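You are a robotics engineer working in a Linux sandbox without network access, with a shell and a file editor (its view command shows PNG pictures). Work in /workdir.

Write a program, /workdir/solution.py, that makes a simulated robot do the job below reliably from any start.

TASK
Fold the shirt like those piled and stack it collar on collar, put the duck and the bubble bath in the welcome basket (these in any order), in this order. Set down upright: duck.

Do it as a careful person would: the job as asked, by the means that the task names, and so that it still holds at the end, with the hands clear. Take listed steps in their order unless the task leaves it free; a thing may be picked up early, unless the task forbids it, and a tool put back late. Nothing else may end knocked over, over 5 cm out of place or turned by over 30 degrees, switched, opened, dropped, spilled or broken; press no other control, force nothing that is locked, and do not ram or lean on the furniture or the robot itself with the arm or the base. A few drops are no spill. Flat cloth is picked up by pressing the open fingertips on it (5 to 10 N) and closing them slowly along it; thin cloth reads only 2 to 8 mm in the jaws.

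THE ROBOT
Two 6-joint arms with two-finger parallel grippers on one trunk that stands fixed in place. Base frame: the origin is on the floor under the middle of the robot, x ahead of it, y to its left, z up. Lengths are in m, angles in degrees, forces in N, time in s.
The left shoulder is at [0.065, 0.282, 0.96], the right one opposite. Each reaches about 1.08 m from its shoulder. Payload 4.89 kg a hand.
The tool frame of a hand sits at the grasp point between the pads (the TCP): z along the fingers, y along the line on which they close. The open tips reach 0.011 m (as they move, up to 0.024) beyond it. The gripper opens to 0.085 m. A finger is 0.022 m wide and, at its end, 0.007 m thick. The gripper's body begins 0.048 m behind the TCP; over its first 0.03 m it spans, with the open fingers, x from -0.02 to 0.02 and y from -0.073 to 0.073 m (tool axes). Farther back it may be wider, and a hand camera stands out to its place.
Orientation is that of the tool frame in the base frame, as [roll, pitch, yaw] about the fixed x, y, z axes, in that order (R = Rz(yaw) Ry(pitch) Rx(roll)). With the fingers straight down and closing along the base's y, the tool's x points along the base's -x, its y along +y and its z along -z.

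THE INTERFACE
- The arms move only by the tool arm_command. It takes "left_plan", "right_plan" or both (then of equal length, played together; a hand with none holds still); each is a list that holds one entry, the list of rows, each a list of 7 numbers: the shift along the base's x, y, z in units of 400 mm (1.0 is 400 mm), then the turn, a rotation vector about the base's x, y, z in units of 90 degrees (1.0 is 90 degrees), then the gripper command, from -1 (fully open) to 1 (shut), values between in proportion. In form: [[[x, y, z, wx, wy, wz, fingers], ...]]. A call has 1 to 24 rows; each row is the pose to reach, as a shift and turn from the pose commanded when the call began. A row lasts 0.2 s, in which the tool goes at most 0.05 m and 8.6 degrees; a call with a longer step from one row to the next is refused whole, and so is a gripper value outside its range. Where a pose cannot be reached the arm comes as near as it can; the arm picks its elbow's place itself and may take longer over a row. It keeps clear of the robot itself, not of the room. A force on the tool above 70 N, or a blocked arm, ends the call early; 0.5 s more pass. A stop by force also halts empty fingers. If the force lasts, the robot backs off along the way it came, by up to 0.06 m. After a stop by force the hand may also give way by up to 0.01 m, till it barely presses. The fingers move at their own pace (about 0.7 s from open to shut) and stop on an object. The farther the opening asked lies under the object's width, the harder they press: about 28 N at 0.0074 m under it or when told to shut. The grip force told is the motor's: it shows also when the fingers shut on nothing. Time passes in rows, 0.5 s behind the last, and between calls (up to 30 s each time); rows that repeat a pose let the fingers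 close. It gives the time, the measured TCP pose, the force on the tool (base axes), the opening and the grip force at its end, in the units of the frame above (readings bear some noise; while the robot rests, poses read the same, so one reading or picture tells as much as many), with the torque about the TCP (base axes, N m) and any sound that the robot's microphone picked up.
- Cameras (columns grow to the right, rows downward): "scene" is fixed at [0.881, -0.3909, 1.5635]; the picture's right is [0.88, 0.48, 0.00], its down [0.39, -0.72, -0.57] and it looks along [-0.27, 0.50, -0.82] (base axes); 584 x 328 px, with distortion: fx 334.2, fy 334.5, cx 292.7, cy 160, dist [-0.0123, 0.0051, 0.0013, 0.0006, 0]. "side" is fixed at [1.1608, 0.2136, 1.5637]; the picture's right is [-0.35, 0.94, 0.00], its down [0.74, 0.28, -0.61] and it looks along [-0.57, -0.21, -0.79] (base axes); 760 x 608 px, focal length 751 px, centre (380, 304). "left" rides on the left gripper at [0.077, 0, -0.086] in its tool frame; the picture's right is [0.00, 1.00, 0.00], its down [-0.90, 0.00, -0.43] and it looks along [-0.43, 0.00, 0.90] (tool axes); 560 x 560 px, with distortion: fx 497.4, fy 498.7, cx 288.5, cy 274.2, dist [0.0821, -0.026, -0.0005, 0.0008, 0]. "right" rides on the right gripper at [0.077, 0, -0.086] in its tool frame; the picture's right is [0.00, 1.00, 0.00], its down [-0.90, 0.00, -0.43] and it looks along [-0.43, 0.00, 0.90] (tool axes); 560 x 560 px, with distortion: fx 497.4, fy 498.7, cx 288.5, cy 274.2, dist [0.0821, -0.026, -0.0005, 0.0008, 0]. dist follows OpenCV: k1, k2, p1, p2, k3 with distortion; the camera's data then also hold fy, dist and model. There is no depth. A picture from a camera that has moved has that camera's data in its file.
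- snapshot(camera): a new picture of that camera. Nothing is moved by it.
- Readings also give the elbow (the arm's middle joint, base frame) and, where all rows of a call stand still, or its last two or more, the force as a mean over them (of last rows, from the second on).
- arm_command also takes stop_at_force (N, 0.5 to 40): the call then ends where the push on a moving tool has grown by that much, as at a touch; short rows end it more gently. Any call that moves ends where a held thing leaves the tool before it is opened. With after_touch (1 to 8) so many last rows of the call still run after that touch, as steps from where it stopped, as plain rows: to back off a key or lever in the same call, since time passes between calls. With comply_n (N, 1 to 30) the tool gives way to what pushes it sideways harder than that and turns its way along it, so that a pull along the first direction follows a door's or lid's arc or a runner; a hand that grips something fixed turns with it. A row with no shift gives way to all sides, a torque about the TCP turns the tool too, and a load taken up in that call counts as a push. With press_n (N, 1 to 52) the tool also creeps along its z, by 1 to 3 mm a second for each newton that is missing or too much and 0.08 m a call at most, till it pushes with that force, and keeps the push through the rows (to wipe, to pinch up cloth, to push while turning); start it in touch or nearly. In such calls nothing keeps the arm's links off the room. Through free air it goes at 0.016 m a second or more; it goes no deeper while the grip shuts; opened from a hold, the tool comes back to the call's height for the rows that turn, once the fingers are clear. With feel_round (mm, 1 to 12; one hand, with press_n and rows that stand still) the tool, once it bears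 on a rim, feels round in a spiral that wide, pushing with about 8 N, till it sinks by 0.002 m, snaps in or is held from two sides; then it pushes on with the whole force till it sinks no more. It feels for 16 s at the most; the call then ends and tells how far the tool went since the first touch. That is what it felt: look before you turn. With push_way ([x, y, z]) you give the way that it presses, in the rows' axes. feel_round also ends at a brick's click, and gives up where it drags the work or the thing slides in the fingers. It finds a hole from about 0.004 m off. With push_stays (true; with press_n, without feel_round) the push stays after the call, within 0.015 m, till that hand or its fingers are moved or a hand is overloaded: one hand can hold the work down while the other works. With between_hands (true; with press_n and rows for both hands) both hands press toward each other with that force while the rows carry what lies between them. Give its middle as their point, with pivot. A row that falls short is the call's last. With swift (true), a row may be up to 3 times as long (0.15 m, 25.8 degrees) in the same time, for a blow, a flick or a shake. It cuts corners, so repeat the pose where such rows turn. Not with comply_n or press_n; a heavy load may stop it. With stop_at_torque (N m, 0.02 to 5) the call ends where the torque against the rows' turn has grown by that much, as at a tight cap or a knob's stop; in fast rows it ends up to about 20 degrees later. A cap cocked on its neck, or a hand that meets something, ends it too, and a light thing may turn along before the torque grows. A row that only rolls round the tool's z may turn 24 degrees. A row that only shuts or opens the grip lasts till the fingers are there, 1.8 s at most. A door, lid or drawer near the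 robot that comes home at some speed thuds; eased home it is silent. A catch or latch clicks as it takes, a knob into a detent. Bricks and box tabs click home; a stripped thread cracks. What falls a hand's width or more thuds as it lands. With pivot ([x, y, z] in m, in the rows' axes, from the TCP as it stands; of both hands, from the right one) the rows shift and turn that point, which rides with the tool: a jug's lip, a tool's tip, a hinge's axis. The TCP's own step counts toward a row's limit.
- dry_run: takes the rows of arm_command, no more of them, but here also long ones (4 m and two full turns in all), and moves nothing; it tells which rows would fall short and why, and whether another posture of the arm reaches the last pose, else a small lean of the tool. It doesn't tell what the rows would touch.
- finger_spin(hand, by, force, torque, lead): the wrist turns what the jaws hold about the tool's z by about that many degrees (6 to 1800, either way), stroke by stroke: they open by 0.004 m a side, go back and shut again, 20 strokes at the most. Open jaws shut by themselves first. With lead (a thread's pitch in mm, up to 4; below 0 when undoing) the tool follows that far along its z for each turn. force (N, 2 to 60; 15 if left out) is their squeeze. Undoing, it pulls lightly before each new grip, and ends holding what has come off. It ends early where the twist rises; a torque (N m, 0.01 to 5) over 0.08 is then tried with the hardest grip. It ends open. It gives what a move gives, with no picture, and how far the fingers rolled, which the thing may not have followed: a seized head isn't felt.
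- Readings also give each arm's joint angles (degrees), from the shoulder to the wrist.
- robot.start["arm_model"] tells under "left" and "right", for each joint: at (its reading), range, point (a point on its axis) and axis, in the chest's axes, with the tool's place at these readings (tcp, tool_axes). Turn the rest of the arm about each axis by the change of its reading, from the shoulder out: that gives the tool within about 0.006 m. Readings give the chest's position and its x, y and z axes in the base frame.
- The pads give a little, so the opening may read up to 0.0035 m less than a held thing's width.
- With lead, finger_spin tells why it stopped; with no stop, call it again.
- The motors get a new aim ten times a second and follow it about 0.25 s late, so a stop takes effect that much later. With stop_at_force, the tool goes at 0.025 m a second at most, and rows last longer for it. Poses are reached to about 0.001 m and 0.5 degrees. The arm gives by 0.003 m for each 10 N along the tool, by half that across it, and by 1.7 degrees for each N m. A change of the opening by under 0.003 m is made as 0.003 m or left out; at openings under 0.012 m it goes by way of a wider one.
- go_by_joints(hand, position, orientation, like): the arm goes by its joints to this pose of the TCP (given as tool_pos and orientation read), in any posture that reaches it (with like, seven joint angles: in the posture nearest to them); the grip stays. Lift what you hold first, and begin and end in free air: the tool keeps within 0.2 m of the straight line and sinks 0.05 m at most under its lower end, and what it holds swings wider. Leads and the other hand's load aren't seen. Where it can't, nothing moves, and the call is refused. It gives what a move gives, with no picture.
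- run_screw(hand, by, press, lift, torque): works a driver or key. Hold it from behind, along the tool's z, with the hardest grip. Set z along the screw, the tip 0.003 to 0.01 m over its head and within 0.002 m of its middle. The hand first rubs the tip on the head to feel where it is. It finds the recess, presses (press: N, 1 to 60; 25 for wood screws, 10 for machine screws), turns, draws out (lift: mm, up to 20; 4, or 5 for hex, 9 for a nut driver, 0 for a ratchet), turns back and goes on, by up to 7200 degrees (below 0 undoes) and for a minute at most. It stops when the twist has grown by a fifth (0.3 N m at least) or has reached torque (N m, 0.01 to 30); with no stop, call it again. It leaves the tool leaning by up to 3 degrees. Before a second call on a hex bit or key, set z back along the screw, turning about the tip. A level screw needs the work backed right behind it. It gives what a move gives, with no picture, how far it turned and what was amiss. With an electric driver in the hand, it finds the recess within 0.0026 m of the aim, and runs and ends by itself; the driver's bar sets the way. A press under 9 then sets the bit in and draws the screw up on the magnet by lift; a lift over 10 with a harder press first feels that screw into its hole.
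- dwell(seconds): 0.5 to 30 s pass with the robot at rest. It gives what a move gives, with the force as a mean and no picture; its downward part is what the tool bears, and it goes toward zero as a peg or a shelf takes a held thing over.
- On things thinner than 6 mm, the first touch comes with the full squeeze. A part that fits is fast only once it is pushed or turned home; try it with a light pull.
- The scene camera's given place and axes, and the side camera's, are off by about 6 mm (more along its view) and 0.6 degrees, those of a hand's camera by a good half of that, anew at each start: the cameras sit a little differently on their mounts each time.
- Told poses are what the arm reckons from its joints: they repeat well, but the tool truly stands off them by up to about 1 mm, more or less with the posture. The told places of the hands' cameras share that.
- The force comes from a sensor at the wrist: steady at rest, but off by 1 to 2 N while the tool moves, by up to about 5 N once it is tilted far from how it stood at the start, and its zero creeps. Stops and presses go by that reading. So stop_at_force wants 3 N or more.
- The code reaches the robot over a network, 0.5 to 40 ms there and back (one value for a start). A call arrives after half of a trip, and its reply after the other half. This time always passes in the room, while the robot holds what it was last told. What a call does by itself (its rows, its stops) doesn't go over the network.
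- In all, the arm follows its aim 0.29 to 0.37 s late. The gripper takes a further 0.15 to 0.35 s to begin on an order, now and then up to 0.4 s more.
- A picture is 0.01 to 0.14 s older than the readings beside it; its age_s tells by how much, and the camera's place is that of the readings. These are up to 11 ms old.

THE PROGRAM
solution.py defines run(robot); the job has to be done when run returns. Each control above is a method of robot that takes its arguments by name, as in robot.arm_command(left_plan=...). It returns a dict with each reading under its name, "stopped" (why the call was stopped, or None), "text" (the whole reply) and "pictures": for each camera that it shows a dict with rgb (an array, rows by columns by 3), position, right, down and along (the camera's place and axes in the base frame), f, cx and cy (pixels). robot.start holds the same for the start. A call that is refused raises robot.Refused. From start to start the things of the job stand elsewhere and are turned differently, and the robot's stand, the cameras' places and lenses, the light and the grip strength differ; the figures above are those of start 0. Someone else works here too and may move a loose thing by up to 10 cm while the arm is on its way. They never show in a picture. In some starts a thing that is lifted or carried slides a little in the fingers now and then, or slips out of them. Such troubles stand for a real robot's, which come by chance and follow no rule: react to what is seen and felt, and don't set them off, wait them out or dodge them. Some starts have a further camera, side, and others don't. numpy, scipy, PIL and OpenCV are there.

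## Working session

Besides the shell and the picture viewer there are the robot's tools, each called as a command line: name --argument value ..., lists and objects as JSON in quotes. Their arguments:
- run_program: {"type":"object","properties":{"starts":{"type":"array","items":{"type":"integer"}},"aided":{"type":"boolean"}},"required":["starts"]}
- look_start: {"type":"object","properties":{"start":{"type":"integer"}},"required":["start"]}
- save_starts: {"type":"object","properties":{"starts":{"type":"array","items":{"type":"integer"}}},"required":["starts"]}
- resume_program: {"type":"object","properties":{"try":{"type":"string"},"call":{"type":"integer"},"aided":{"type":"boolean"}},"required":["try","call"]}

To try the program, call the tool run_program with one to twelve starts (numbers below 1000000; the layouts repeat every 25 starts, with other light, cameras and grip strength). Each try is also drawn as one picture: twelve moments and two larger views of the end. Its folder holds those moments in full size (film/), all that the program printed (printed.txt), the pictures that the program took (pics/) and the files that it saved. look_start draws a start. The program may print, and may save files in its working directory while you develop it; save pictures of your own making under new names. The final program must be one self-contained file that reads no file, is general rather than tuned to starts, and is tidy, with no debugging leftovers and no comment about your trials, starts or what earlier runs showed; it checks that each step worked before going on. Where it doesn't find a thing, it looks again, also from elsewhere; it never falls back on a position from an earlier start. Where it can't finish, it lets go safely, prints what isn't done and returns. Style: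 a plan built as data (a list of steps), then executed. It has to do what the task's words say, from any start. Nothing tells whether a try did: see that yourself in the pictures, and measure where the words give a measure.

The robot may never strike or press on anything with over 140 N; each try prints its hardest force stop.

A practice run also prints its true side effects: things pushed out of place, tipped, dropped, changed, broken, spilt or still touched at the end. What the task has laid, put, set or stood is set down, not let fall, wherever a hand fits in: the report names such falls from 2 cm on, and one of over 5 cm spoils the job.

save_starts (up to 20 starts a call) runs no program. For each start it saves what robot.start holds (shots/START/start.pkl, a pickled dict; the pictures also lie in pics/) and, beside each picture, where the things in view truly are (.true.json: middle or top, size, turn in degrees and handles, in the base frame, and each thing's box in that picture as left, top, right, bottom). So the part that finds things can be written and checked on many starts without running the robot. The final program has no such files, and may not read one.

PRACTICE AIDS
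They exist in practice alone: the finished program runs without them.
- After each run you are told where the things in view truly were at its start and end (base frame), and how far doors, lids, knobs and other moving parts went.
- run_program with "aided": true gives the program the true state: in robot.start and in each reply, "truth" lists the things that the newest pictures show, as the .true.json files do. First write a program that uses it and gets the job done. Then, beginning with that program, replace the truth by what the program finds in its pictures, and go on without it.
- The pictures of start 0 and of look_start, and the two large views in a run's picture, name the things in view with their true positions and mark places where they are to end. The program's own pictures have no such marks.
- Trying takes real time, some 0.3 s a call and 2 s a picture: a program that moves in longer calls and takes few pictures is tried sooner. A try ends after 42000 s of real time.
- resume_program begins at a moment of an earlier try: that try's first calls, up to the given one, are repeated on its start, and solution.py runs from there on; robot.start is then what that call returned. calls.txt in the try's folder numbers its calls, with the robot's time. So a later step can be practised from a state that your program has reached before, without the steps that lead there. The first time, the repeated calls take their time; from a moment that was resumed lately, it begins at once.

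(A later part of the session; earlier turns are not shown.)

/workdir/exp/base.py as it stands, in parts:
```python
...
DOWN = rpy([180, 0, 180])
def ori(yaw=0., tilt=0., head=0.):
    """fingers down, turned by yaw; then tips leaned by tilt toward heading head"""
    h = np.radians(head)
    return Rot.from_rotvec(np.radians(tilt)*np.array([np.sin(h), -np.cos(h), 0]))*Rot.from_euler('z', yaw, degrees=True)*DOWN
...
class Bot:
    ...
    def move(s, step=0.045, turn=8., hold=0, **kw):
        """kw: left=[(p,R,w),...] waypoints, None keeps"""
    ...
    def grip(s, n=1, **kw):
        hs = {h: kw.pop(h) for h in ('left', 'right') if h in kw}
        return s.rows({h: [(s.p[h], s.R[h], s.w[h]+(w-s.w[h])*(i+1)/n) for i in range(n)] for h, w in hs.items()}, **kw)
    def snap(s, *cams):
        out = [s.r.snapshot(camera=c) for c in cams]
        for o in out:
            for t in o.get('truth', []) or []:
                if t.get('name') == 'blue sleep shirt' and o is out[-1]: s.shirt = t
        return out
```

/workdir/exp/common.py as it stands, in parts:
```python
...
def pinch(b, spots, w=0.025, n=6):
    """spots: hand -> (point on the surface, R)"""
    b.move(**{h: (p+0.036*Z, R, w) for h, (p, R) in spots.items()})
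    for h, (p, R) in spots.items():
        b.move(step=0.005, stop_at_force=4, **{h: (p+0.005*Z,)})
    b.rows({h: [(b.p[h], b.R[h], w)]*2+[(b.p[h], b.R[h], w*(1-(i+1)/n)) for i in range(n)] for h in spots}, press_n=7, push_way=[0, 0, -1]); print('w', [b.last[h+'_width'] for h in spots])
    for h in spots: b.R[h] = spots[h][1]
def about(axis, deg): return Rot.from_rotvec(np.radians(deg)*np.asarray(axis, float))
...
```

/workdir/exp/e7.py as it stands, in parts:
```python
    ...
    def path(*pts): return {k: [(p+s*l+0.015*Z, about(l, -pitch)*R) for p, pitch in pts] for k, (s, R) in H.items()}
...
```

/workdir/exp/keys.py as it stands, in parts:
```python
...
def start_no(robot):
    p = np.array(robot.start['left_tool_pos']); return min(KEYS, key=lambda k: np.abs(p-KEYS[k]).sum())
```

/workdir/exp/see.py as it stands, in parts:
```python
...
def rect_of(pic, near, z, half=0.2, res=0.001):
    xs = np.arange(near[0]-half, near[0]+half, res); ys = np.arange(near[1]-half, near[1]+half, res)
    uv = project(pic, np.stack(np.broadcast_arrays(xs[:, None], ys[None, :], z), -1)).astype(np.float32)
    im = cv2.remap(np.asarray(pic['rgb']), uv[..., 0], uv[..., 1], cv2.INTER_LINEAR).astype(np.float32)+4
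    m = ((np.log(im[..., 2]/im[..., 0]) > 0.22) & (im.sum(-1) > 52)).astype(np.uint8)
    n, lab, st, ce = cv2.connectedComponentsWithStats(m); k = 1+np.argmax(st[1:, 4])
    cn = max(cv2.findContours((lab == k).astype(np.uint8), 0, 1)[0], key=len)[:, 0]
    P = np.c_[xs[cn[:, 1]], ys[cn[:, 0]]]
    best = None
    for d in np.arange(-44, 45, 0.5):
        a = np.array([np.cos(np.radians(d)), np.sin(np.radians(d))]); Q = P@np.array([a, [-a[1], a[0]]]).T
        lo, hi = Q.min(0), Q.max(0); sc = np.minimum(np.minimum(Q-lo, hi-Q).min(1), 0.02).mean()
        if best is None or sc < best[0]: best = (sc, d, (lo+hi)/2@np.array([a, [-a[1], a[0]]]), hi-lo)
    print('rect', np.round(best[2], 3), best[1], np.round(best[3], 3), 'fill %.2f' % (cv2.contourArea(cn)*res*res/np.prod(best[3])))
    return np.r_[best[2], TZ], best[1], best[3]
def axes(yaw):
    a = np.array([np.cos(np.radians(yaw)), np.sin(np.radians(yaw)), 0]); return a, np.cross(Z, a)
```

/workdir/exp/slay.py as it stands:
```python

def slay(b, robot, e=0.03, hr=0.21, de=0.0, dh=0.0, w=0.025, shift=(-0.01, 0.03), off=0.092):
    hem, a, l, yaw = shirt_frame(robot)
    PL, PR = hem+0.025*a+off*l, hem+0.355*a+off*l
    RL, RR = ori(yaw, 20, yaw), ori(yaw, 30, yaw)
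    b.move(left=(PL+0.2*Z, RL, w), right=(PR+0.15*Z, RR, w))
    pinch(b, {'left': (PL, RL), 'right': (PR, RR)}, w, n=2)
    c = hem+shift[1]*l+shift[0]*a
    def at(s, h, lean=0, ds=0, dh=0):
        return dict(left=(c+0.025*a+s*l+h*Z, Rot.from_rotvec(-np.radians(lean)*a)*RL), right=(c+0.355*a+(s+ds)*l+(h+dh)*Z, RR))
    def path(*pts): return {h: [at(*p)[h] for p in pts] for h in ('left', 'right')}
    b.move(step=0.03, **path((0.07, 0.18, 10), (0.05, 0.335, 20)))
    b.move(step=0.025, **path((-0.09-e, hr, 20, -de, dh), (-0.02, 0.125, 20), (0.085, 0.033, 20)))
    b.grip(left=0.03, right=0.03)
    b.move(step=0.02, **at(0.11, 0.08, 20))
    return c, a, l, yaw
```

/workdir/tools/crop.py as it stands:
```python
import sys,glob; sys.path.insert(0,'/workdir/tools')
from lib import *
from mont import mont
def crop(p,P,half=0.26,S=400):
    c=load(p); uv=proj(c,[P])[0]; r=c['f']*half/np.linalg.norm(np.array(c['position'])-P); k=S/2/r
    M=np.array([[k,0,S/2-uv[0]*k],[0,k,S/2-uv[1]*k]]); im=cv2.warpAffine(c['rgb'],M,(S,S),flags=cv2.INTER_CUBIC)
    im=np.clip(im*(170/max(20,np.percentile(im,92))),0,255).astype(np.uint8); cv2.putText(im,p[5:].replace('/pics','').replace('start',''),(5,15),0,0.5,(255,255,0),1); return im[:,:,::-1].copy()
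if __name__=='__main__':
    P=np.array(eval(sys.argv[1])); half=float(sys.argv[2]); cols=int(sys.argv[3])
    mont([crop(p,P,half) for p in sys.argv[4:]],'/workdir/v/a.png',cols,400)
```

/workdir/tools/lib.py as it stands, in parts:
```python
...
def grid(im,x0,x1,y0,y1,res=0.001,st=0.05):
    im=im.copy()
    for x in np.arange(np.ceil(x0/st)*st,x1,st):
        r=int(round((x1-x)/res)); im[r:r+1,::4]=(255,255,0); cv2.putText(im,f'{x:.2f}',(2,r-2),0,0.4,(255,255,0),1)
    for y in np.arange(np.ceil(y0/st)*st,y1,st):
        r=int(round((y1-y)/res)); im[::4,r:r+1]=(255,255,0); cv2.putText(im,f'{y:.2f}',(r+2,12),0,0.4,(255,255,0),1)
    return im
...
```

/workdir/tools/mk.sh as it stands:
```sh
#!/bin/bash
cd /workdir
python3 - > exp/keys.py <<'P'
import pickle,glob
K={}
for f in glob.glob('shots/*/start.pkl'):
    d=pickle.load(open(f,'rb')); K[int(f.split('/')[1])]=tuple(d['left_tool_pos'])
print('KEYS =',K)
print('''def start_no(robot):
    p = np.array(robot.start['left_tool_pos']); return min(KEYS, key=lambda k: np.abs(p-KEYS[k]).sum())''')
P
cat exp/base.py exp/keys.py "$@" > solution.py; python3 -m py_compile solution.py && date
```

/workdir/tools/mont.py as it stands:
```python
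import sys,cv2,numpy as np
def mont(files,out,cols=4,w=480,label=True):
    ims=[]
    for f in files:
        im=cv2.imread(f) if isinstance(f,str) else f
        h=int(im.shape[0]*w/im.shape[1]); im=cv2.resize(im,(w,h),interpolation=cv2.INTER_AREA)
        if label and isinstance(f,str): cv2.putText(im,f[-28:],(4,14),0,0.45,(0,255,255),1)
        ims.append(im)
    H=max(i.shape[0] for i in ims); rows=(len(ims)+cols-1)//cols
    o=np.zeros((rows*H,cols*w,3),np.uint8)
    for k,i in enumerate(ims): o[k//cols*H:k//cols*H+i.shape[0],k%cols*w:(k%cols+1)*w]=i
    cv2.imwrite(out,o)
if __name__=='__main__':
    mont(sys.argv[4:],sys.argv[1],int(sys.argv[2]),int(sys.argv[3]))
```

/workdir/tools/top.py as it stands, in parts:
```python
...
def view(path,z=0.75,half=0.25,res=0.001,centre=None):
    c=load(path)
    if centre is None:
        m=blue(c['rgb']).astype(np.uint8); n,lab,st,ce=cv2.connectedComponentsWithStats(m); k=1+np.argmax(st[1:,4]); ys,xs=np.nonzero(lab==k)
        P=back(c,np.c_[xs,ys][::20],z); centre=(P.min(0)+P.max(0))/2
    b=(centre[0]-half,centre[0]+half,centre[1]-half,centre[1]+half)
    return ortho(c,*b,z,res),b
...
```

resume_program --try "runs/012_start194" --call 26

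```text
start 194: the program ran to its end; ended at 82 s after 18 calls; force stops 0; side effects: none; picture: runs/017_start194/film.png
truly, at the start (base frame, m): blue sleep shirt middle [0.845, -0.185, 0.742], its own corners (two of the hem, then the upper outer ends) [[0.635, -0.041, 0.742], [0.645, -0.342, 0.743], [0.954, -0.411, 0.743], [0.938, 0.049, 0.743]], the middle of its top edge [1.025, -0.179, 0.742], 100% lying open; duck middle [0.694, 0.272, 0.767], turned 102.0 degrees; welcome basket top [0.85, 0.215, 0.747], turned 0.0 degrees; bubble bath middle [0.656, 0.198, 0.786], turned 6.0 degrees
truly, at the end (base frame, m): blue sleep shirt middle [0.749, -0.508, 0.8], its own corners (two of the hem, then the upper outer ends) [[0.834, -0.417, 0.781], [0.841, -0.505, 0.786], [0.751, -0.48, 0.794], [0.747, -0.547, 0.801]], the middle of its top edge [0.83, -0.514, 0.818], 22% lying open; duck middle [0.694, 0.272, 0.767], turned 102.0 degrees; welcome basket top [0.85, 0.215, 0.747], turned 0.0 degrees; bubble bath middle [0.656, 0.198, 0.786], turned 6.0 degrees; folded blue sleep shirt middle [0.768, -0.507, 0.77], turned -88.0 degrees; folded blue sleep shirt middle [0.775, -0.513, 0.75], turned -91.0 degrees; welcome basket middle [0.85, 0.215, 0.775], turned 0.0 degrees
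{'ridge': 'y', 'd': -0.04}
w [0.0123]
[pinched] t=66.5 real=78   r p=[0.6655, -0.156, 0.7744] F=[0.8, -0.5, 8.6] w=0.0123 g=35.2
[down] t=76.0 real=223   r p=[0.7267, -0.5097, 0.8178] F=[0.1, -0.9, 2.6] w=0.0123 g=34.7
```

```bash
cd /workdir; cat > tools/seq.py <<'E'
import sys,glob; sys.path.insert(0,'/workdir/tools')
from lib import *
from mont import mont
from crop import crop
from top import view
# seq.py "[x,y,z]" half n runs...: last n left pictures and the last top view of each run
P=np.array(eval(sys.argv[1])); half=float(sys.argv[2]); n=int(sys.argv[3]); ims=[]; S=320
for r in sys.argv[4:]:
    f=sorted(glob.glob(r+'/pics/*left.png'))[-n:]; f=[f[0]]*(n-len(f))+f
    ims+=[crop(p,P,half,S) for p in f]
    im,b=view(sorted(glob.glob(r+'/pics/*right.png'))[-1],0.80,0.15,0.3/S,P)
    im=np.clip(im*(150/np.percentile(im,90)),0,255).astype(np.uint8); ims.append(grid(im,*b,0.3/S)[:S,:S,::-1].copy())
mont(ims,'/workdir/v/a.png',n+1,S)
E
python3 tools/seq.py "[0.77,-0.507,0.82]" 0.15 5 runs/01[567]_start194
```

```text
(no output)
```

View /workdir/v/a.png

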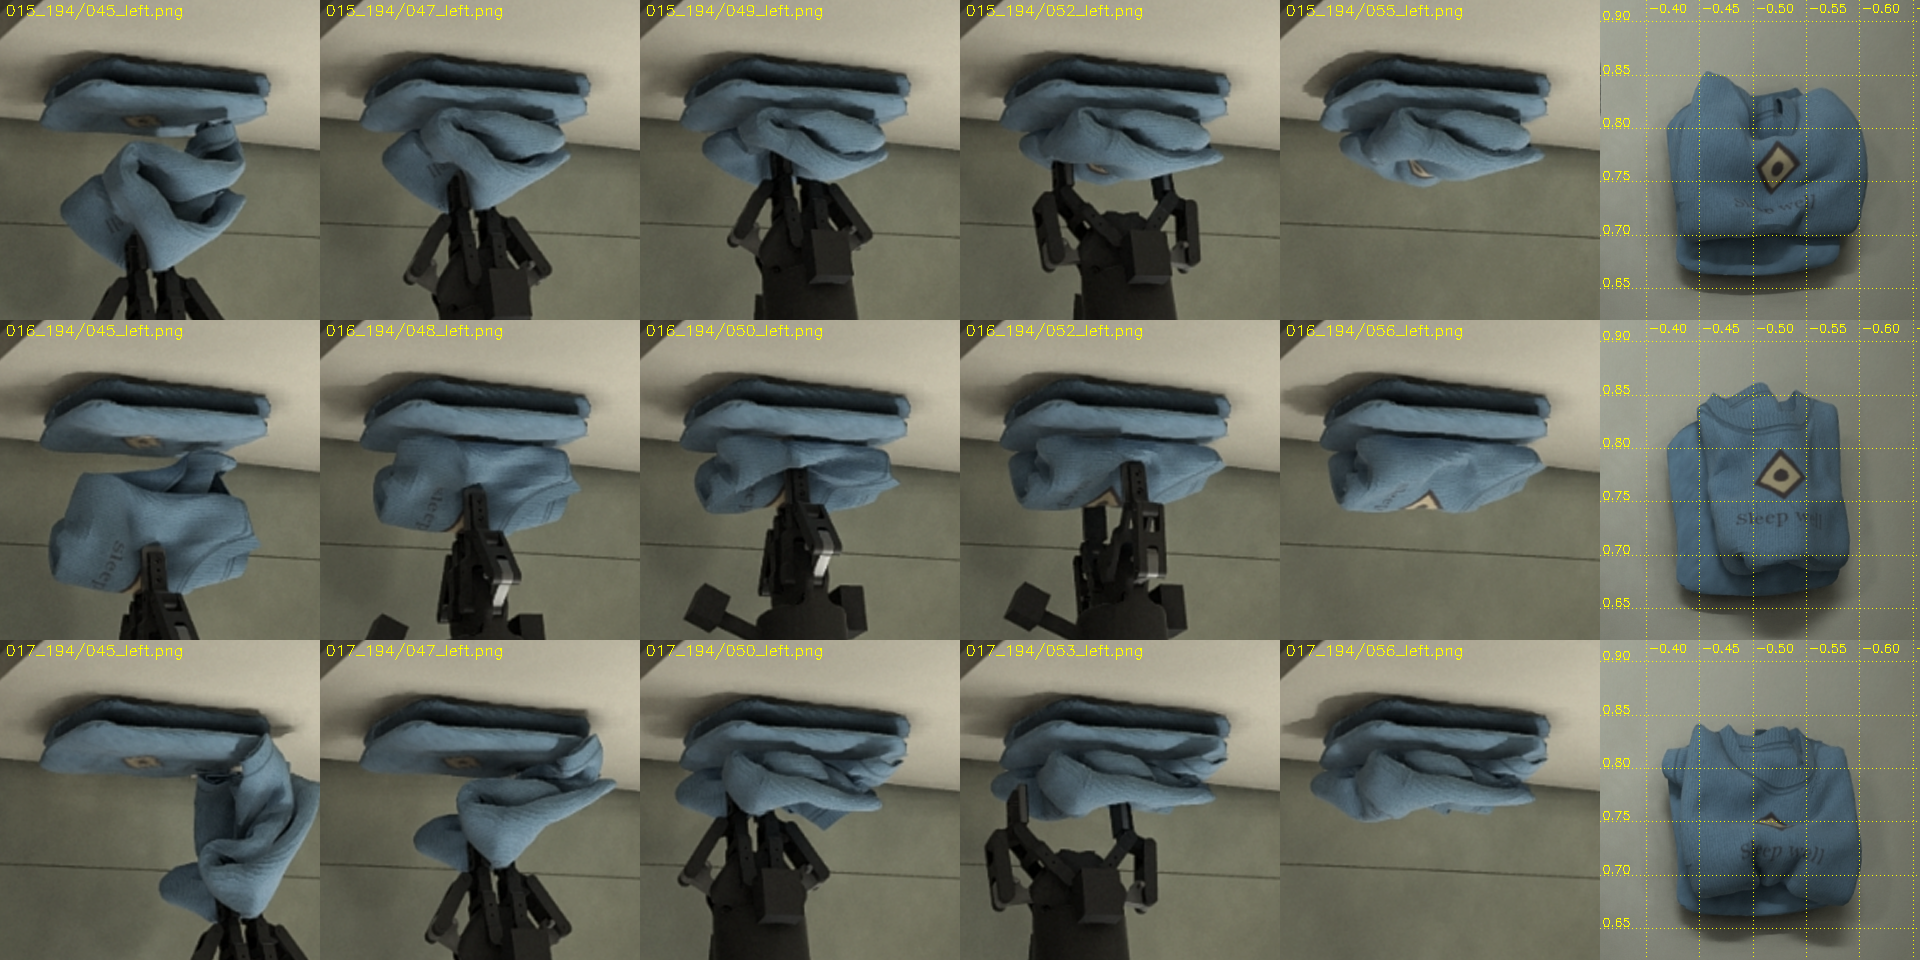

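```bash
cd /workdir; sed -i 's/k = 1+np.argmax(st\[1:, 4\])/k = lab[len(xs)\/\/2, len(ys)\/\/2] or 1+np.argmax(st[1:, 4])/' exp/see.py
sed -i "s/    im=np.clip(im\*(170/    if 'left' in p: im=im[::-1,::-1].copy()\n    im=np.clip(im*(170/" tools/crop.py
cat > exp/e11.py <<'E'

def run(robot):
    b = Bot(robot); no = start_no(robot)
    V = {19: dict(m='A', lean=0), 44: dict(m='A', lean=20), 69: dict(m='A', lean=0, pitch=50), 94: dict(m='A', lean=0, table=1), 119: dict(m='A', lean=0, h=0.16),
         144: dict(m='press'), 169: dict(m='push'), 194: dict(m='press', hz=0.02), 219: dict(m='push', hz=0.02)}[no]
    c, a, l, yaw = slay(b, robot, hr=0.215, dh=0.015)
    b.move(left=([0.5, 0.2, 1.0], DOWN, 0.085), right=([0.70, c[1], 1.15], ori(0, 0), 0.085))
    C, yaw, size = rect_of(b.snap('right')[0]['pictures']['right'], c+0.2*a, 0.746, half=0.26); a, l = axes(yaw)
    M = C+(0.18-size[0]/2)*a; w = 0.08; h = V.get('h', 0.175)
    P = np.array([0.768, -0.507, TZ]); py = 2.; ax, lx = axes(py); xe = P+0.095*ax
    R = ori(yaw+90, V.get('lean', 0), yaw-90)
    b.move(left=([0.5, 0.08, 0.92], ori(-62, 45, -62)), right=(M+0.12*Z, R, w))
    pinch(b, {'right': (M+0.005*Z, R)}, w, n=2)
    Rp = ori(py+90, 20, py-90); pit = V.get('pitch', 35)
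    def at(x, z, pitch): return (xe+x*ax+(z+0.015)*Z, about(lx, -pitch)*Rp)
    if V['m'] == 'A':
        if V.get('table'): xe = xe+0.22*lx; Rp = ori(py+90)
        b.move(step=0.03, right=[(M+[0.01, 0, h*0.6], R), (M+[0.03, 0, h+0.015], about(l, -15)*R), (xe+0.13*ax+[0, 0.12, h+0.015], at(0, 0, pit)[1]), at(0.16, h, pit)]); b.snap('left')
        b.move(step=0.025, right=[at(0.10, 0.15, pit), at(0.03, 0.11, pit)]); b.snap('left')
        if V.get('table'): b.move(step=0.025, right=[at(-0.04, 0.06, 35), at(-0.1, 0.025, 35)]); b.snap('left'); b.snap('left'); end = at(-0.16, 0.08, 35)
        else:
            b.move(step=0.025, right=[at(-0.05, 0.10, 35)]); b.snap('left')
            b.move(step=0.025, right=[at(-0.12, 0.08, 35), at(-0.19, 0.065, 35)]); b.snap('left'); end = at(-0.25, 0.13, 35)
        b.grip(right=0.04); b.move(step=0.03, right=end)
    else:
        pts = [([0.01, 0, h*0.6], 0), ([0.05, 0, h], 10), ([-0.04, 0, h*0.85], 20), ([-0.12, 0, 0.08], 30), ([-0.18, 0, 0.025], 35)]
        b.move(step=0.025, right=[(M+about(Z, yaw).apply(p)+0.015*Z, about(l, -t)*R) for p, t in pts])
        b.grip(right=0.04); b.move(step=0.03, right=(M-0.24*a+0.095*Z,))
        b.move(right=([0.64, c[1], 1.08], ori(0), 0.085))
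        C, yaw, size = rect_of(b.snap('right')[0]['pictures']['right'], M-0.08*a, 0.757); a, l = axes(yaw)
        G = xe+(0.05+size[0]/2)*ax; fwd = (G-C)@a
        if V['m'] == 'press':
            for k in (0, 1):
                if k == 0: off = 0.035*a; Rk = ori(yaw+180, 30, yaw); goal = C+fwd*a; Rg = Rk; offg = off
                else: C = goal; off = -0.045*l; Rk = about(l, -12)*ori(yaw+90, 30, yaw-90)*about(Z, 0); Rk = ori(yaw+110, 35, yaw-70); goal = G; T = about(Z, py-yaw); Rg = T*Rk; offg = T.apply(off)
                b.move(right=[(b.p['right']+0.06*Z*k,), (C+off+0.09*Z, Rk, 0.085)]); b.move(right=(C+off+0.055*Z,)); b.move(step=0.005, stop_at_force=3, right=(C+off+0.01*Z,))
                e = goal+offg; e[2] = b.p['right'][2]
                b.move(step=0.03, right=(e, Rg), press_n=3, push_way=[0, 0, -1])
        else:
            Rk = ori(yaw+180, 10, yaw); s = C-(size[0]/2+0.03)*a
            b.move(right=[(s+0.1*Z, Rk, 0.085), (s+0.018*Z,)]); b.move(step=0.025, right=(s+(fwd+0.012)*a+0.018*Z,))
            C = C+fwd*a; Rk = ori(yaw+90, 10, yaw-90); s = C+(size[1]/2+0.03)*l
            b.move(right=[(b.p['right']-0.02*a+0.08*Z,), (s-0.01*a+0.1*Z, about(l, -15)*Rk, 0.085), (s-0.01*a+0.028*Z,)])
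            b.move(step=0.025, right=(G+(size[1]/2+0.012)*lx-0.01*ax+0.028*Z,))
        b.move(right=(b.p['right']+0.08*Z,)); b.move(right=([0.84, -0.42, 1.07], ori(0, 20, -45)))
        C, yaw, size = rect_of(b.snap('right')[0]['pictures']['right'], G, 0.757, half=0.15); a, l = axes(yaw)
        F = C-size[0]/2*a; w = 0.05; R = ori(yaw+90, 20, yaw-90); hz = V.get('hz', 0)
        b.move(right=(F+0.014*a+0.12*Z, R, w)); pinch(b, {'right': (F+0.014*a+0.02*Z, R)}, w, n=2); b.snap('left')
        b.move(step=0.025, right=[(F+0.014*a+0.08*Z, about(l, -15)*R), at(0.02, 0.105+hz, 30)]); b.snap('left')
        b.move(step=0.025, right=[at(-0.05, 0.10+hz, 35)]); b.snap('left')
        b.move(step=0.025, right=[at(-0.12, 0.08, 35), at(-0.19, 0.065, 35)]); b.snap('left')
        b.grip(right=0.04); b.move(step=0.03, right=at(-0.25, 0.13, 35))
    b.move(right=([0.66, -0.42+0.15*V.get('table', 0), 1.07], ori(0, 15, -90), 0.085))
    b.snap('left', 'right')
E
tools/mk.sh exp/common.py exp/see.py exp/slay.py exp/e11.py
```

```text
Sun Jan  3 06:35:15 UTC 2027
```

run_program --starts '[19,44,69,94,119,144,169,194,219]' --aided true

```text
start 19: the program ran to its end; ended at 59 s after 28 calls; force stops 0; side effects: none; picture: runs/018_start19/film.png
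truly, at the start (base frame, m): blue sleep shirt middle [0.845, -0.185, 0.742], its own corners (two of the hem, then the upper outer ends) [[0.635, -0.041, 0.742], [0.645, -0.342, 0.743], [0.954, -0.411, 0.743], [0.938, 0.049, 0.743]], the middle of its top edge [1.025, -0.179, 0.742], 100% lying open; duck middle [0.694, 0.272, 0.767], turned 102.0 degrees; welcome basket top [0.85, 0.215, 0.747], turned 0.0 degrees; bubble bath middle [0.656, 0.198, 0.786], turned 6.0 degrees; welcome basket middle [0.85, 0.215, 0.775], turned 0.0 degrees
truly, at the end (base frame, m): blue sleep shirt middle [0.773, -0.509, 0.783], its own corners (two of the hem, then the upper outer ends) [[0.847, -0.454, 0.743], [0.84, -0.528, 0.757], [0.859, -0.581, 0.745], [0.852, -0.37, 0.741]], the middle of its top edge [0.827, -0.572, 0.75], 32% lying open; duck middle [0.694, 0.272, 0.767], turned 102.0 degrees; welcome basket top [0.85, 0.215, 0.747], turned 0.0 degrees; bubble bath middle [0.656, 0.198, 0.786], turned 6.0 degrees; folded blue sleep shirt middle [0.683, -0.51, 0.77], turned -86.0 degrees; folded blue sleep shirt middle [0.729, -0.514, 0.75], turned -88.0 degrees; welcome basket middle [0.85, 0.215, 0.775], turned 0.0 degrees
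w [0.004, 0.0045]
SHORT right [-0.    -0.    -0.006]
rect [ 0.83  -0.159] 3.5 [0.395 0.188] fill 0.95
w [0.0064]

start 44: the program ran to its end; ended at 58 s after 28 calls; force stops 0; side effects: none; picture: runs/018_start44/film.png
truly, at the start (base frame, m): blue sleep shirt middle [0.845, -0.185, 0.742], its own corners (two of the hem, then the upper outer ends) [[0.635, -0.041, 0.742], [0.645, -0.342, 0.743], [0.954, -0.411, 0.743], [0.938, 0.049, 0.743]], the middle of its top edge [1.025, -0.179, 0.742], 100% lying open; duck middle [0.694, 0.272, 0.767], turned 102.0 degrees; welcome basket top [0.85, 0.215, 0.747], turned 0.0 degrees; bubble bath middle [0.656, 0.198, 0.786], turned 6.0 degrees; welcome basket middle [0.85, 0.215, 0.775], turned 0.0 degrees
truly, at the end (base frame, m): blue sleep shirt middle [0.772, -0.504, 0.782], its own corners (two of the hem, then the upper outer ends) [[0.803, -0.43, 0.742], [0.823, -0.488, 0.742], [0.833, -0.52, 0.741], [0.874, -0.405, 0.741]], the middle of its top edge [0.835, -0.521, 0.752], 26% lying open; duck middle [0.694, 0.272, 0.767], turned 102.0 degrees; welcome basket top [0.85, 0.215, 0.747], turned 0.0 degrees; bubble bath middle [0.656, 0.198, 0.786], turned 6.0 degrees; folded blue sleep shirt middle [0.661, -0.517, 0.77], turned -84.0 degrees; folded blue sleep shirt middle [0.693, -0.518, 0.75], turned -86.0 degrees; welcome basket middle [0.85, 0.215, 0.775], turned 0.0 degrees
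w [0.0036, 0.0039]
rect [ 0.828 -0.163] 3.5 [0.389 0.185] fill 0.95
w [0.0073]

start 69: the program ran to its end; ended at 57 s after 28 calls; force stops 0; side effects: none; picture: runs/018_start69/film.png
truly, at the start (base frame, m): blue sleep shirt middle [0.845, -0.185, 0.742], its own corners (two of the hem, then the upper outer ends) [[0.635, -0.041, 0.742], [0.645, -0.342, 0.743], [0.954, -0.411, 0.743], [0.938, 0.049, 0.743]], the middle of its top edge [1.025, -0.179, 0.742], 100% lying open; duck middle [0.694, 0.272, 0.767], turned 102.0 degrees; welcome basket top [0.85, 0.215, 0.747], turned 0.0 degrees; bubble bath middle [0.656, 0.198, 0.786], turned 6.0 degrees; welcome basket middle [0.85, 0.215, 0.775], turned 0.0 degrees
truly, at the end (base frame, m): blue sleep shirt middle [0.772, -0.507, 0.784], its own corners (two of the hem, then the upper outer ends) [[0.85, -0.456, 0.742], [0.832, -0.493, 0.746], [0.833, -0.551, 0.742], [0.823, -0.366, 0.742]], the middle of its top edge [0.825, -0.576, 0.756], 28% lying open; duck middle [0.694, 0.272, 0.767], turned 102.0 degrees; welcome basket top [0.85, 0.215, 0.747], turned 0.0 degrees; bubble bath middle [0.656, 0.198, 0.786], turned 6.0 degrees; folded blue sleep shirt middle [0.67, -0.51, 0.77], turned -87.0 degrees; folded blue sleep shirt middle [0.717, -0.514, 0.75], turned -89.0 degrees; welcome basket middle [0.85, 0.215, 0.775], turned 0.0 degrees
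w [0.0024, 0.0041]
rect [ 0.833 -0.159] 3.0 [0.388 0.183] fill 0.94
w [0.0072]

start 94: the program ran to its end; ended at 57 s after 27 calls; force stops 0; side effects: none; picture: runs/018_start94/film.png
truly, at the start (base frame, m): blue sleep shirt middle [0.845, -0.185, 0.742], its own corners (two of the hem, then the upper outer ends) [[0.635, -0.041, 0.742], [0.645, -0.342, 0.743], [0.954, -0.411, 0.743], [0.938, 0.049, 0.743]], the middle of its top edge [1.025, -0.179, 0.742], 100% lying open; duck middle [0.694, 0.272, 0.767], turned 102.0 degrees; welcome basket top [0.85, 0.215, 0.747], turned 0.0 degrees; bubble bath middle [0.656, 0.198, 0.786], turned 6.0 degrees; welcome basket middle [0.85, 0.215, 0.775], turned 0.0 degrees
truly, at the end (base frame, m): blue sleep shirt middle [0.82, -0.288, 0.759], its own corners (two of the hem, then the upper outer ends) [[0.864, -0.299, 0.742], [0.849, -0.306, 0.741], [0.894, -0.291, 0.741], [0.909, -0.287, 0.741]], the middle of its top edge [0.915, -0.288, 0.752], 28% lying open; duck middle [0.694, 0.272, 0.767], turned 102.0 degrees; welcome basket top [0.85, 0.215, 0.747], turned 0.0 degrees; bubble bath middle [0.656, 0.198, 0.786], turned 6.0 degrees; folded blue sleep shirt middle [0.768, -0.507, 0.77], turned -88.0 degrees; welcome basket middle [0.85, 0.215, 0.775], turned 0.0 degrees; folded blue sleep shirt middle [0.775, -0.513, 0.75], turned -91.0 degrees
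w [0.0046, 0.0042]
rect [ 0.823 -0.162] 3.5 [0.387 0.183] fill 0.95
w [0.0068]

start 119: the program ran to its end; ended at 53 s after 28 calls; force stops 0; side effects: none; picture: runs/018_start119/film.png
truly, at the start (base frame, m): blue sleep shirt middle [0.845, -0.185, 0.742], its own corners (two of the hem, then the upper outer ends) [[0.635, -0.041, 0.742], [0.645, -0.342, 0.743], [0.954, -0.411, 0.743], [0.938, 0.049, 0.743]], the middle of its top edge [1.025, -0.179, 0.742], 100% lying open; duck middle [0.694, 0.272, 0.767], turned 102.0 degrees; welcome basket top [0.85, 0.215, 0.747], turned 0.0 degrees; bubble bath middle [0.656, 0.198, 0.786], turned 6.0 degrees; welcome basket middle [0.85, 0.215, 0.775], turned 0.0 degrees
truly, at the end (base frame, m): blue sleep shirt middle [0.768, -0.502, 0.783], its own corners (two of the hem, then the upper outer ends) [[0.847, -0.427, 0.742], [0.825, -0.47, 0.771], [0.838, -0.615, 0.746], [0.844, -0.355, 0.742]], the middle of its top edge [0.831, -0.551, 0.762], 34% lying open; duck middle [0.694, 0.272, 0.767], turned 102.0 degrees; welcome basket top [0.85, 0.215, 0.747], turned 0.0 degrees; bubble bath middle [0.656, 0.198, 0.786], turned 6.0 degrees; folded blue sleep shirt middle [0.681, -0.514, 0.77], turned -84.0 degrees; folded blue sleep shirt middle [0.735, -0.514, 0.75], turned -88.0 degrees; welcome basket middle [0.85, 0.215, 0.775], turned 0.0 degrees
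w [0.004, 0.0032]
rect [ 0.831 -0.164] 2.0 [0.391 0.185] fill 0.95
w [0.0051]

start 144: the program ran to its end; ended at 90 s after 47 calls; force stops 0; side effects: none; picture: runs/018_start144/film.png
truly, at the start (base frame, m): blue sleep shirt middle [0.845, -0.185, 0.742], its own corners (two of the hem, then the upper outer ends) [[0.635, -0.041, 0.742], [0.645, -0.342, 0.743], [0.954, -0.411, 0.743], [0.938, 0.049, 0.743]], the middle of its top edge [1.025, -0.179, 0.742], 100% lying open; duck middle [0.694, 0.272, 0.767], turned 102.0 degrees; welcome basket top [0.85, 0.215, 0.747], turned 0.0 degrees; bubble bath middle [0.656, 0.198, 0.786], turned 6.0 degrees; welcome basket middle [0.85, 0.215, 0.775], turned 0.0 degrees
truly, at the end (base frame, m): blue sleep shirt middle [0.756, -0.146, 0.756], its own corners (two of the hem, then the upper outer ends) [[0.781, -0.117, 0.742], [0.802, -0.137, 0.741], [0.827, -0.133, 0.741], [0.836, -0.147, 0.745]], the middle of its top edge [0.832, -0.138, 0.75], 26% lying open; duck middle [0.694, 0.272, 0.767], turned 102.0 degrees; welcome basket top [0.85, 0.215, 0.747], turned 0.0 degrees; bubble bath middle [0.656, 0.198, 0.786], turned 6.0 degrees; folded blue sleep shirt middle [0.791, -0.508, 0.77], turned -89.0 degrees; folded blue sleep shirt middle [0.787, -0.513, 0.75], turned -92.0 degrees; welcome basket middle [0.85, 0.215, 0.775], turned 0.0 degrees
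w [0.0048, 0.0039]
rect [ 0.832 -0.151] 3.5 [0.396 0.186] fill 0.94
w [0.0064]
rect [ 0.724 -0.142] 11.5 [0.205 0.179] fill 0.79
SHORT right [-0.155  0.012 -0.005]
rect [ 0.866 -0.551] 0.0 [0.002 0.007] fill 0.50
w [0.0]
STOPPED 80.0 row 3 (right hand): the held thing left the tool; the commanded pose

start 169: the program ran to its end; ended at 80 s after 43 calls; force stops 0; side effects: none; picture: runs/018_start169/film.png
truly, at the start (base frame, m): blue sleep shirt middle [0.845, -0.185, 0.742], its own corners (two of the hem, then the upper outer ends) [[0.635, -0.041, 0.742], [0.645, -0.342, 0.743], [0.954, -0.411, 0.743], [0.938, 0.049, 0.743]], the middle of its top edge [1.025, -0.179, 0.742], 100% lying open; duck middle [0.694, 0.272, 0.767], turned 102.0 degrees; welcome basket top [0.85, 0.215, 0.747], turned 0.0 degrees; bubble bath middle [0.656, 0.198, 0.786], turned 6.0 degrees; welcome basket middle [0.85, 0.215, 0.775], turned 0.0 degrees
truly, at the end (base frame, m): blue sleep shirt middle [1.007, -0.195, 0.761], its own corners (two of the hem, then the upper outer ends) [[0.992, -0.188, 0.742], [1.021, -0.217, 0.741], [1.064, -0.156, 0.741], [1.068, -0.203, 0.748]], the middle of its top edge [1.084, -0.164, 0.752], 23% lying open; duck middle [0.694, 0.272, 0.767], turned 102.0 degrees; welcome basket top [0.85, 0.215, 0.747], turned 0.0 degrees; bubble bath middle [0.656, 0.198, 0.786], turned 6.0 degrees; folded blue sleep shirt middle [0.79, -0.507, 0.77], turned -89.0 degrees; folded blue sleep shirt middle [0.797, -0.514, 0.75], turned -92.0 degrees; welcome basket middle [0.85, 0.215, 0.775], turned 0.0 degrees
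w [0.0024, 0.0028]
rect [ 0.829 -0.16 ] 2.5 [0.396 0.187] fill 0.95
w [0.0069]
rect [ 0.719 -0.172] -6.5 [0.201 0.157] fill 0.82
SHORT right [-0.062 -0.039  0.067]
rect [ 0.866 -0.474] 0.0 [0.004 0.023] fill 0.56
w [0.0]
STOPPED 71.4 row 3 (right hand): the held thing left the tool; the commanded pose

start 194: the program crashed; ended at 75 s after 31 calls; force stops 0; side effects: none; picture: runs/018_start194/film.png
truly, at the start (base frame, m): blue sleep shirt middle [0.845, -0.185, 0.742], its own corners (two of the hem, then the upper outer ends) [[0.635, -0.041, 0.742], [0.645, -0.342, 0.743], [0.954, -0.411, 0.743], [0.938, 0.049, 0.743]], the middle of its top edge [1.025, -0.179, 0.742], 100% lying open; duck middle [0.694, 0.272, 0.767], turned 102.0 degrees; welcome basket top [0.85, 0.215, 0.747], turned 0.0 degrees; bubble bath middle [0.656, 0.198, 0.786], turned 6.0 degrees
truly, at the end (base frame, m): blue sleep shirt middle [0.74, -0.169, 0.754], its own corners (two of the hem, then the upper outer ends) [[0.801, -0.159, 0.742], [0.79, -0.196, 0.747], [0.798, -0.145, 0.741], [0.831, -0.164, 0.741]], the middle of its top edge [0.842, -0.214, 0.742], 32% lying open; duck middle [0.694, 0.272, 0.767], turned 102.0 degrees; welcome basket top [0.85, 0.215, 0.747], turned 0.0 degrees; bubble bath middle [0.656, 0.198, 0.786], turned 6.0 degrees; folded blue sleep shirt middle [0.768, -0.507, 0.77], turned -88.0 degrees; folded blue sleep shirt middle [0.775, -0.513, 0.75], turned -91.0 degrees; welcome basket middle [0.85, 0.215, 0.775], turned 0.0 degrees
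w [0.0032, 0.0038]
rect [ 0.822 -0.156] 4.0 [0.384 0.173] fill 0.95
w [0.0038]
rect [ 0.721 -0.187] 3.5 [0.212 0.205] fill 0.74
SHORT right [-0.005 -0.001  0.008]
SHORT right [-0.219  0.03  -0.003]
Traceback (most recent call last):
  File "solution.py", line 192, in run
    C, yaw, size = rect_of(b.snap('right')[0]['pictures']['right'], G, 0.757, half=0.15); a, l = axes(yaw)
                   ~~~~~~~^^^^^^^^^^^^^^^^^^^^^^^^^^^^^^^^^^^^^^^^^^^^^^^^^^^^^^^^^^^^^^
  File "solution.py", line 119, in rect_of
    n, lab, st, ce = cv2.connectedComponentsWithStats(m); k = lab[len(xs)//2, len(ys)//2] or 1+np.argmax(st[1:, 4])
                                                                                               ~~~~~~~~~^^^^^^^^^^^
ValueError: attempt to get argmax of an empty sequence

start 219: the program crashed; ended at 72 s after 28 calls; force stops 0; side effects: none; picture: runs/018_start219/film.png
truly, at the start (base frame, m): blue sleep shirt middle [0.845, -0.185, 0.742], its own corners (two of the hem, then the upper outer ends) [[0.635, -0.041, 0.742], [0.645, -0.342, 0.743], [0.954, -0.411, 0.743], [0.938, 0.049, 0.743]], the middle of its top edge [1.025, -0.179, 0.742], 100% lying open; duck middle [0.694, 0.272, 0.767], turned 102.0 degrees; welcome basket top [0.85, 0.215, 0.747], turned 0.0 degrees; bubble bath middle [0.656, 0.198, 0.786], turned 6.0 degrees; folded blue sleep shirt middle [0.768, -0.507, 0.77], turned -88.0 degrees; folded blue sleep shirt middle [0.775, -0.513, 0.75], turned -91.0 degrees; welcome basket middle [0.85, 0.215, 0.775], turned 0.0 degrees
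truly, at the end (base frame, m): blue sleep shirt middle [0.979, -0.167, 0.758], its own corners (two of the hem, then the upper outer ends) [[0.99, -0.207, 0.741], [1.028, -0.229, 0.741], [1.056, -0.135, 0.741], [1.051, -0.179, 0.745]], the middle of its top edge [1.073, -0.154, 0.744], 25% lying open; duck middle [0.694, 0.272, 0.767], turned 102.0 degrees; welcome basket top [0.85, 0.215, 0.747], turned 0.0 degrees; bubble bath middle [0.656, 0.198, 0.786], turned 6.0 degrees; folded blue sleep shirt middle [0.768, -0.507, 0.77], turned -88.0 degrees; folded blue sleep shirt middle [0.775, -0.513, 0.75], turned -91.0 degrees; welcome basket middle [0.85, 0.215, 0.775], turned 0.0 degrees
w [0.0038, 0.0035]
SHORT right [-0.     0.    -0.006]
rect [ 0.821 -0.16 ] 3.0 [0.388 0.189] fill 0.94
w [0.0059]
rect [ 0.718 -0.167] 0.0 [0.203 0.161] fill 0.83
SHORT right [-0.035 -0.029  0.067]
Traceback (most recent call last):
  File "solution.py", line 192, in run
    C, yaw, size = rect_of(b.snap('right')[0]['pictures']['right'], G, 0.757, half=0.15); a, l = axes(yaw)
                   ~~~~~~~^^^^^^^^^^^^^^^^^^^^^^^^^^^^^^^^^^^^^^^^^^^^^^^^^^^^^^^^^^^^^^
  File "solution.py", line 119, in rect_of
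    n, lab, st, ce = cv2.connectedComponentsWithStats(m); k = lab[len(xs)//2, len(ys)//2] or 1+np.argmax(st[1:, 4])
                                                                                               ~~~~~~~~~^^^^^^^^^^^
ValueError: attempt to get argmax of an empty sequence
```

```bash
cd /workdir; python3 - <<'E'
import sys,glob; sys.path.insert(0,'tools')
from lib import *
from mont import mont
from crop import crop
from top import view
ims=[];S=320
def tv(p,z,P):
    im,b=view(p,z,0.15,0.3/S,P); im=np.clip(im*(150/np.percentile(im,90)),0,255).astype(np.uint8); return grid(im,*b,0.3/S)[:S,:S,::-1].copy()
for s,P in ((19,[0.87,-0.507,0.82]),(69,[0.87,-0.507,0.82]),(94,[0.9,-0.29,0.82])):
    r=f'runs/018_start{s}'; f=sorted(glob.glob(r+'/pics/*left.png'))[1:5]
    ims+=[crop(p,np.array(P),0.19,S) for p in f]; ims.append(tv(sorted(glob.glob(r+'/pics/*right.png'))[-1],0.77,np.array(P)-[0.09,0,0]))
for s in (144,169,194,219):
    ims.append(tv(sorted(glob.glob(f'runs/018_start{s}/pics/*right.png'))[2],0.757,[0.72,-0.16]))
ims.append(tv(sorted(glob.glob(f'runs/018_start169/pics/*right.png'))[3],0.757,[0.98,-0.25]))
mont(ims,'v/a.png',5,S)
E
```

```text
(no output)
```

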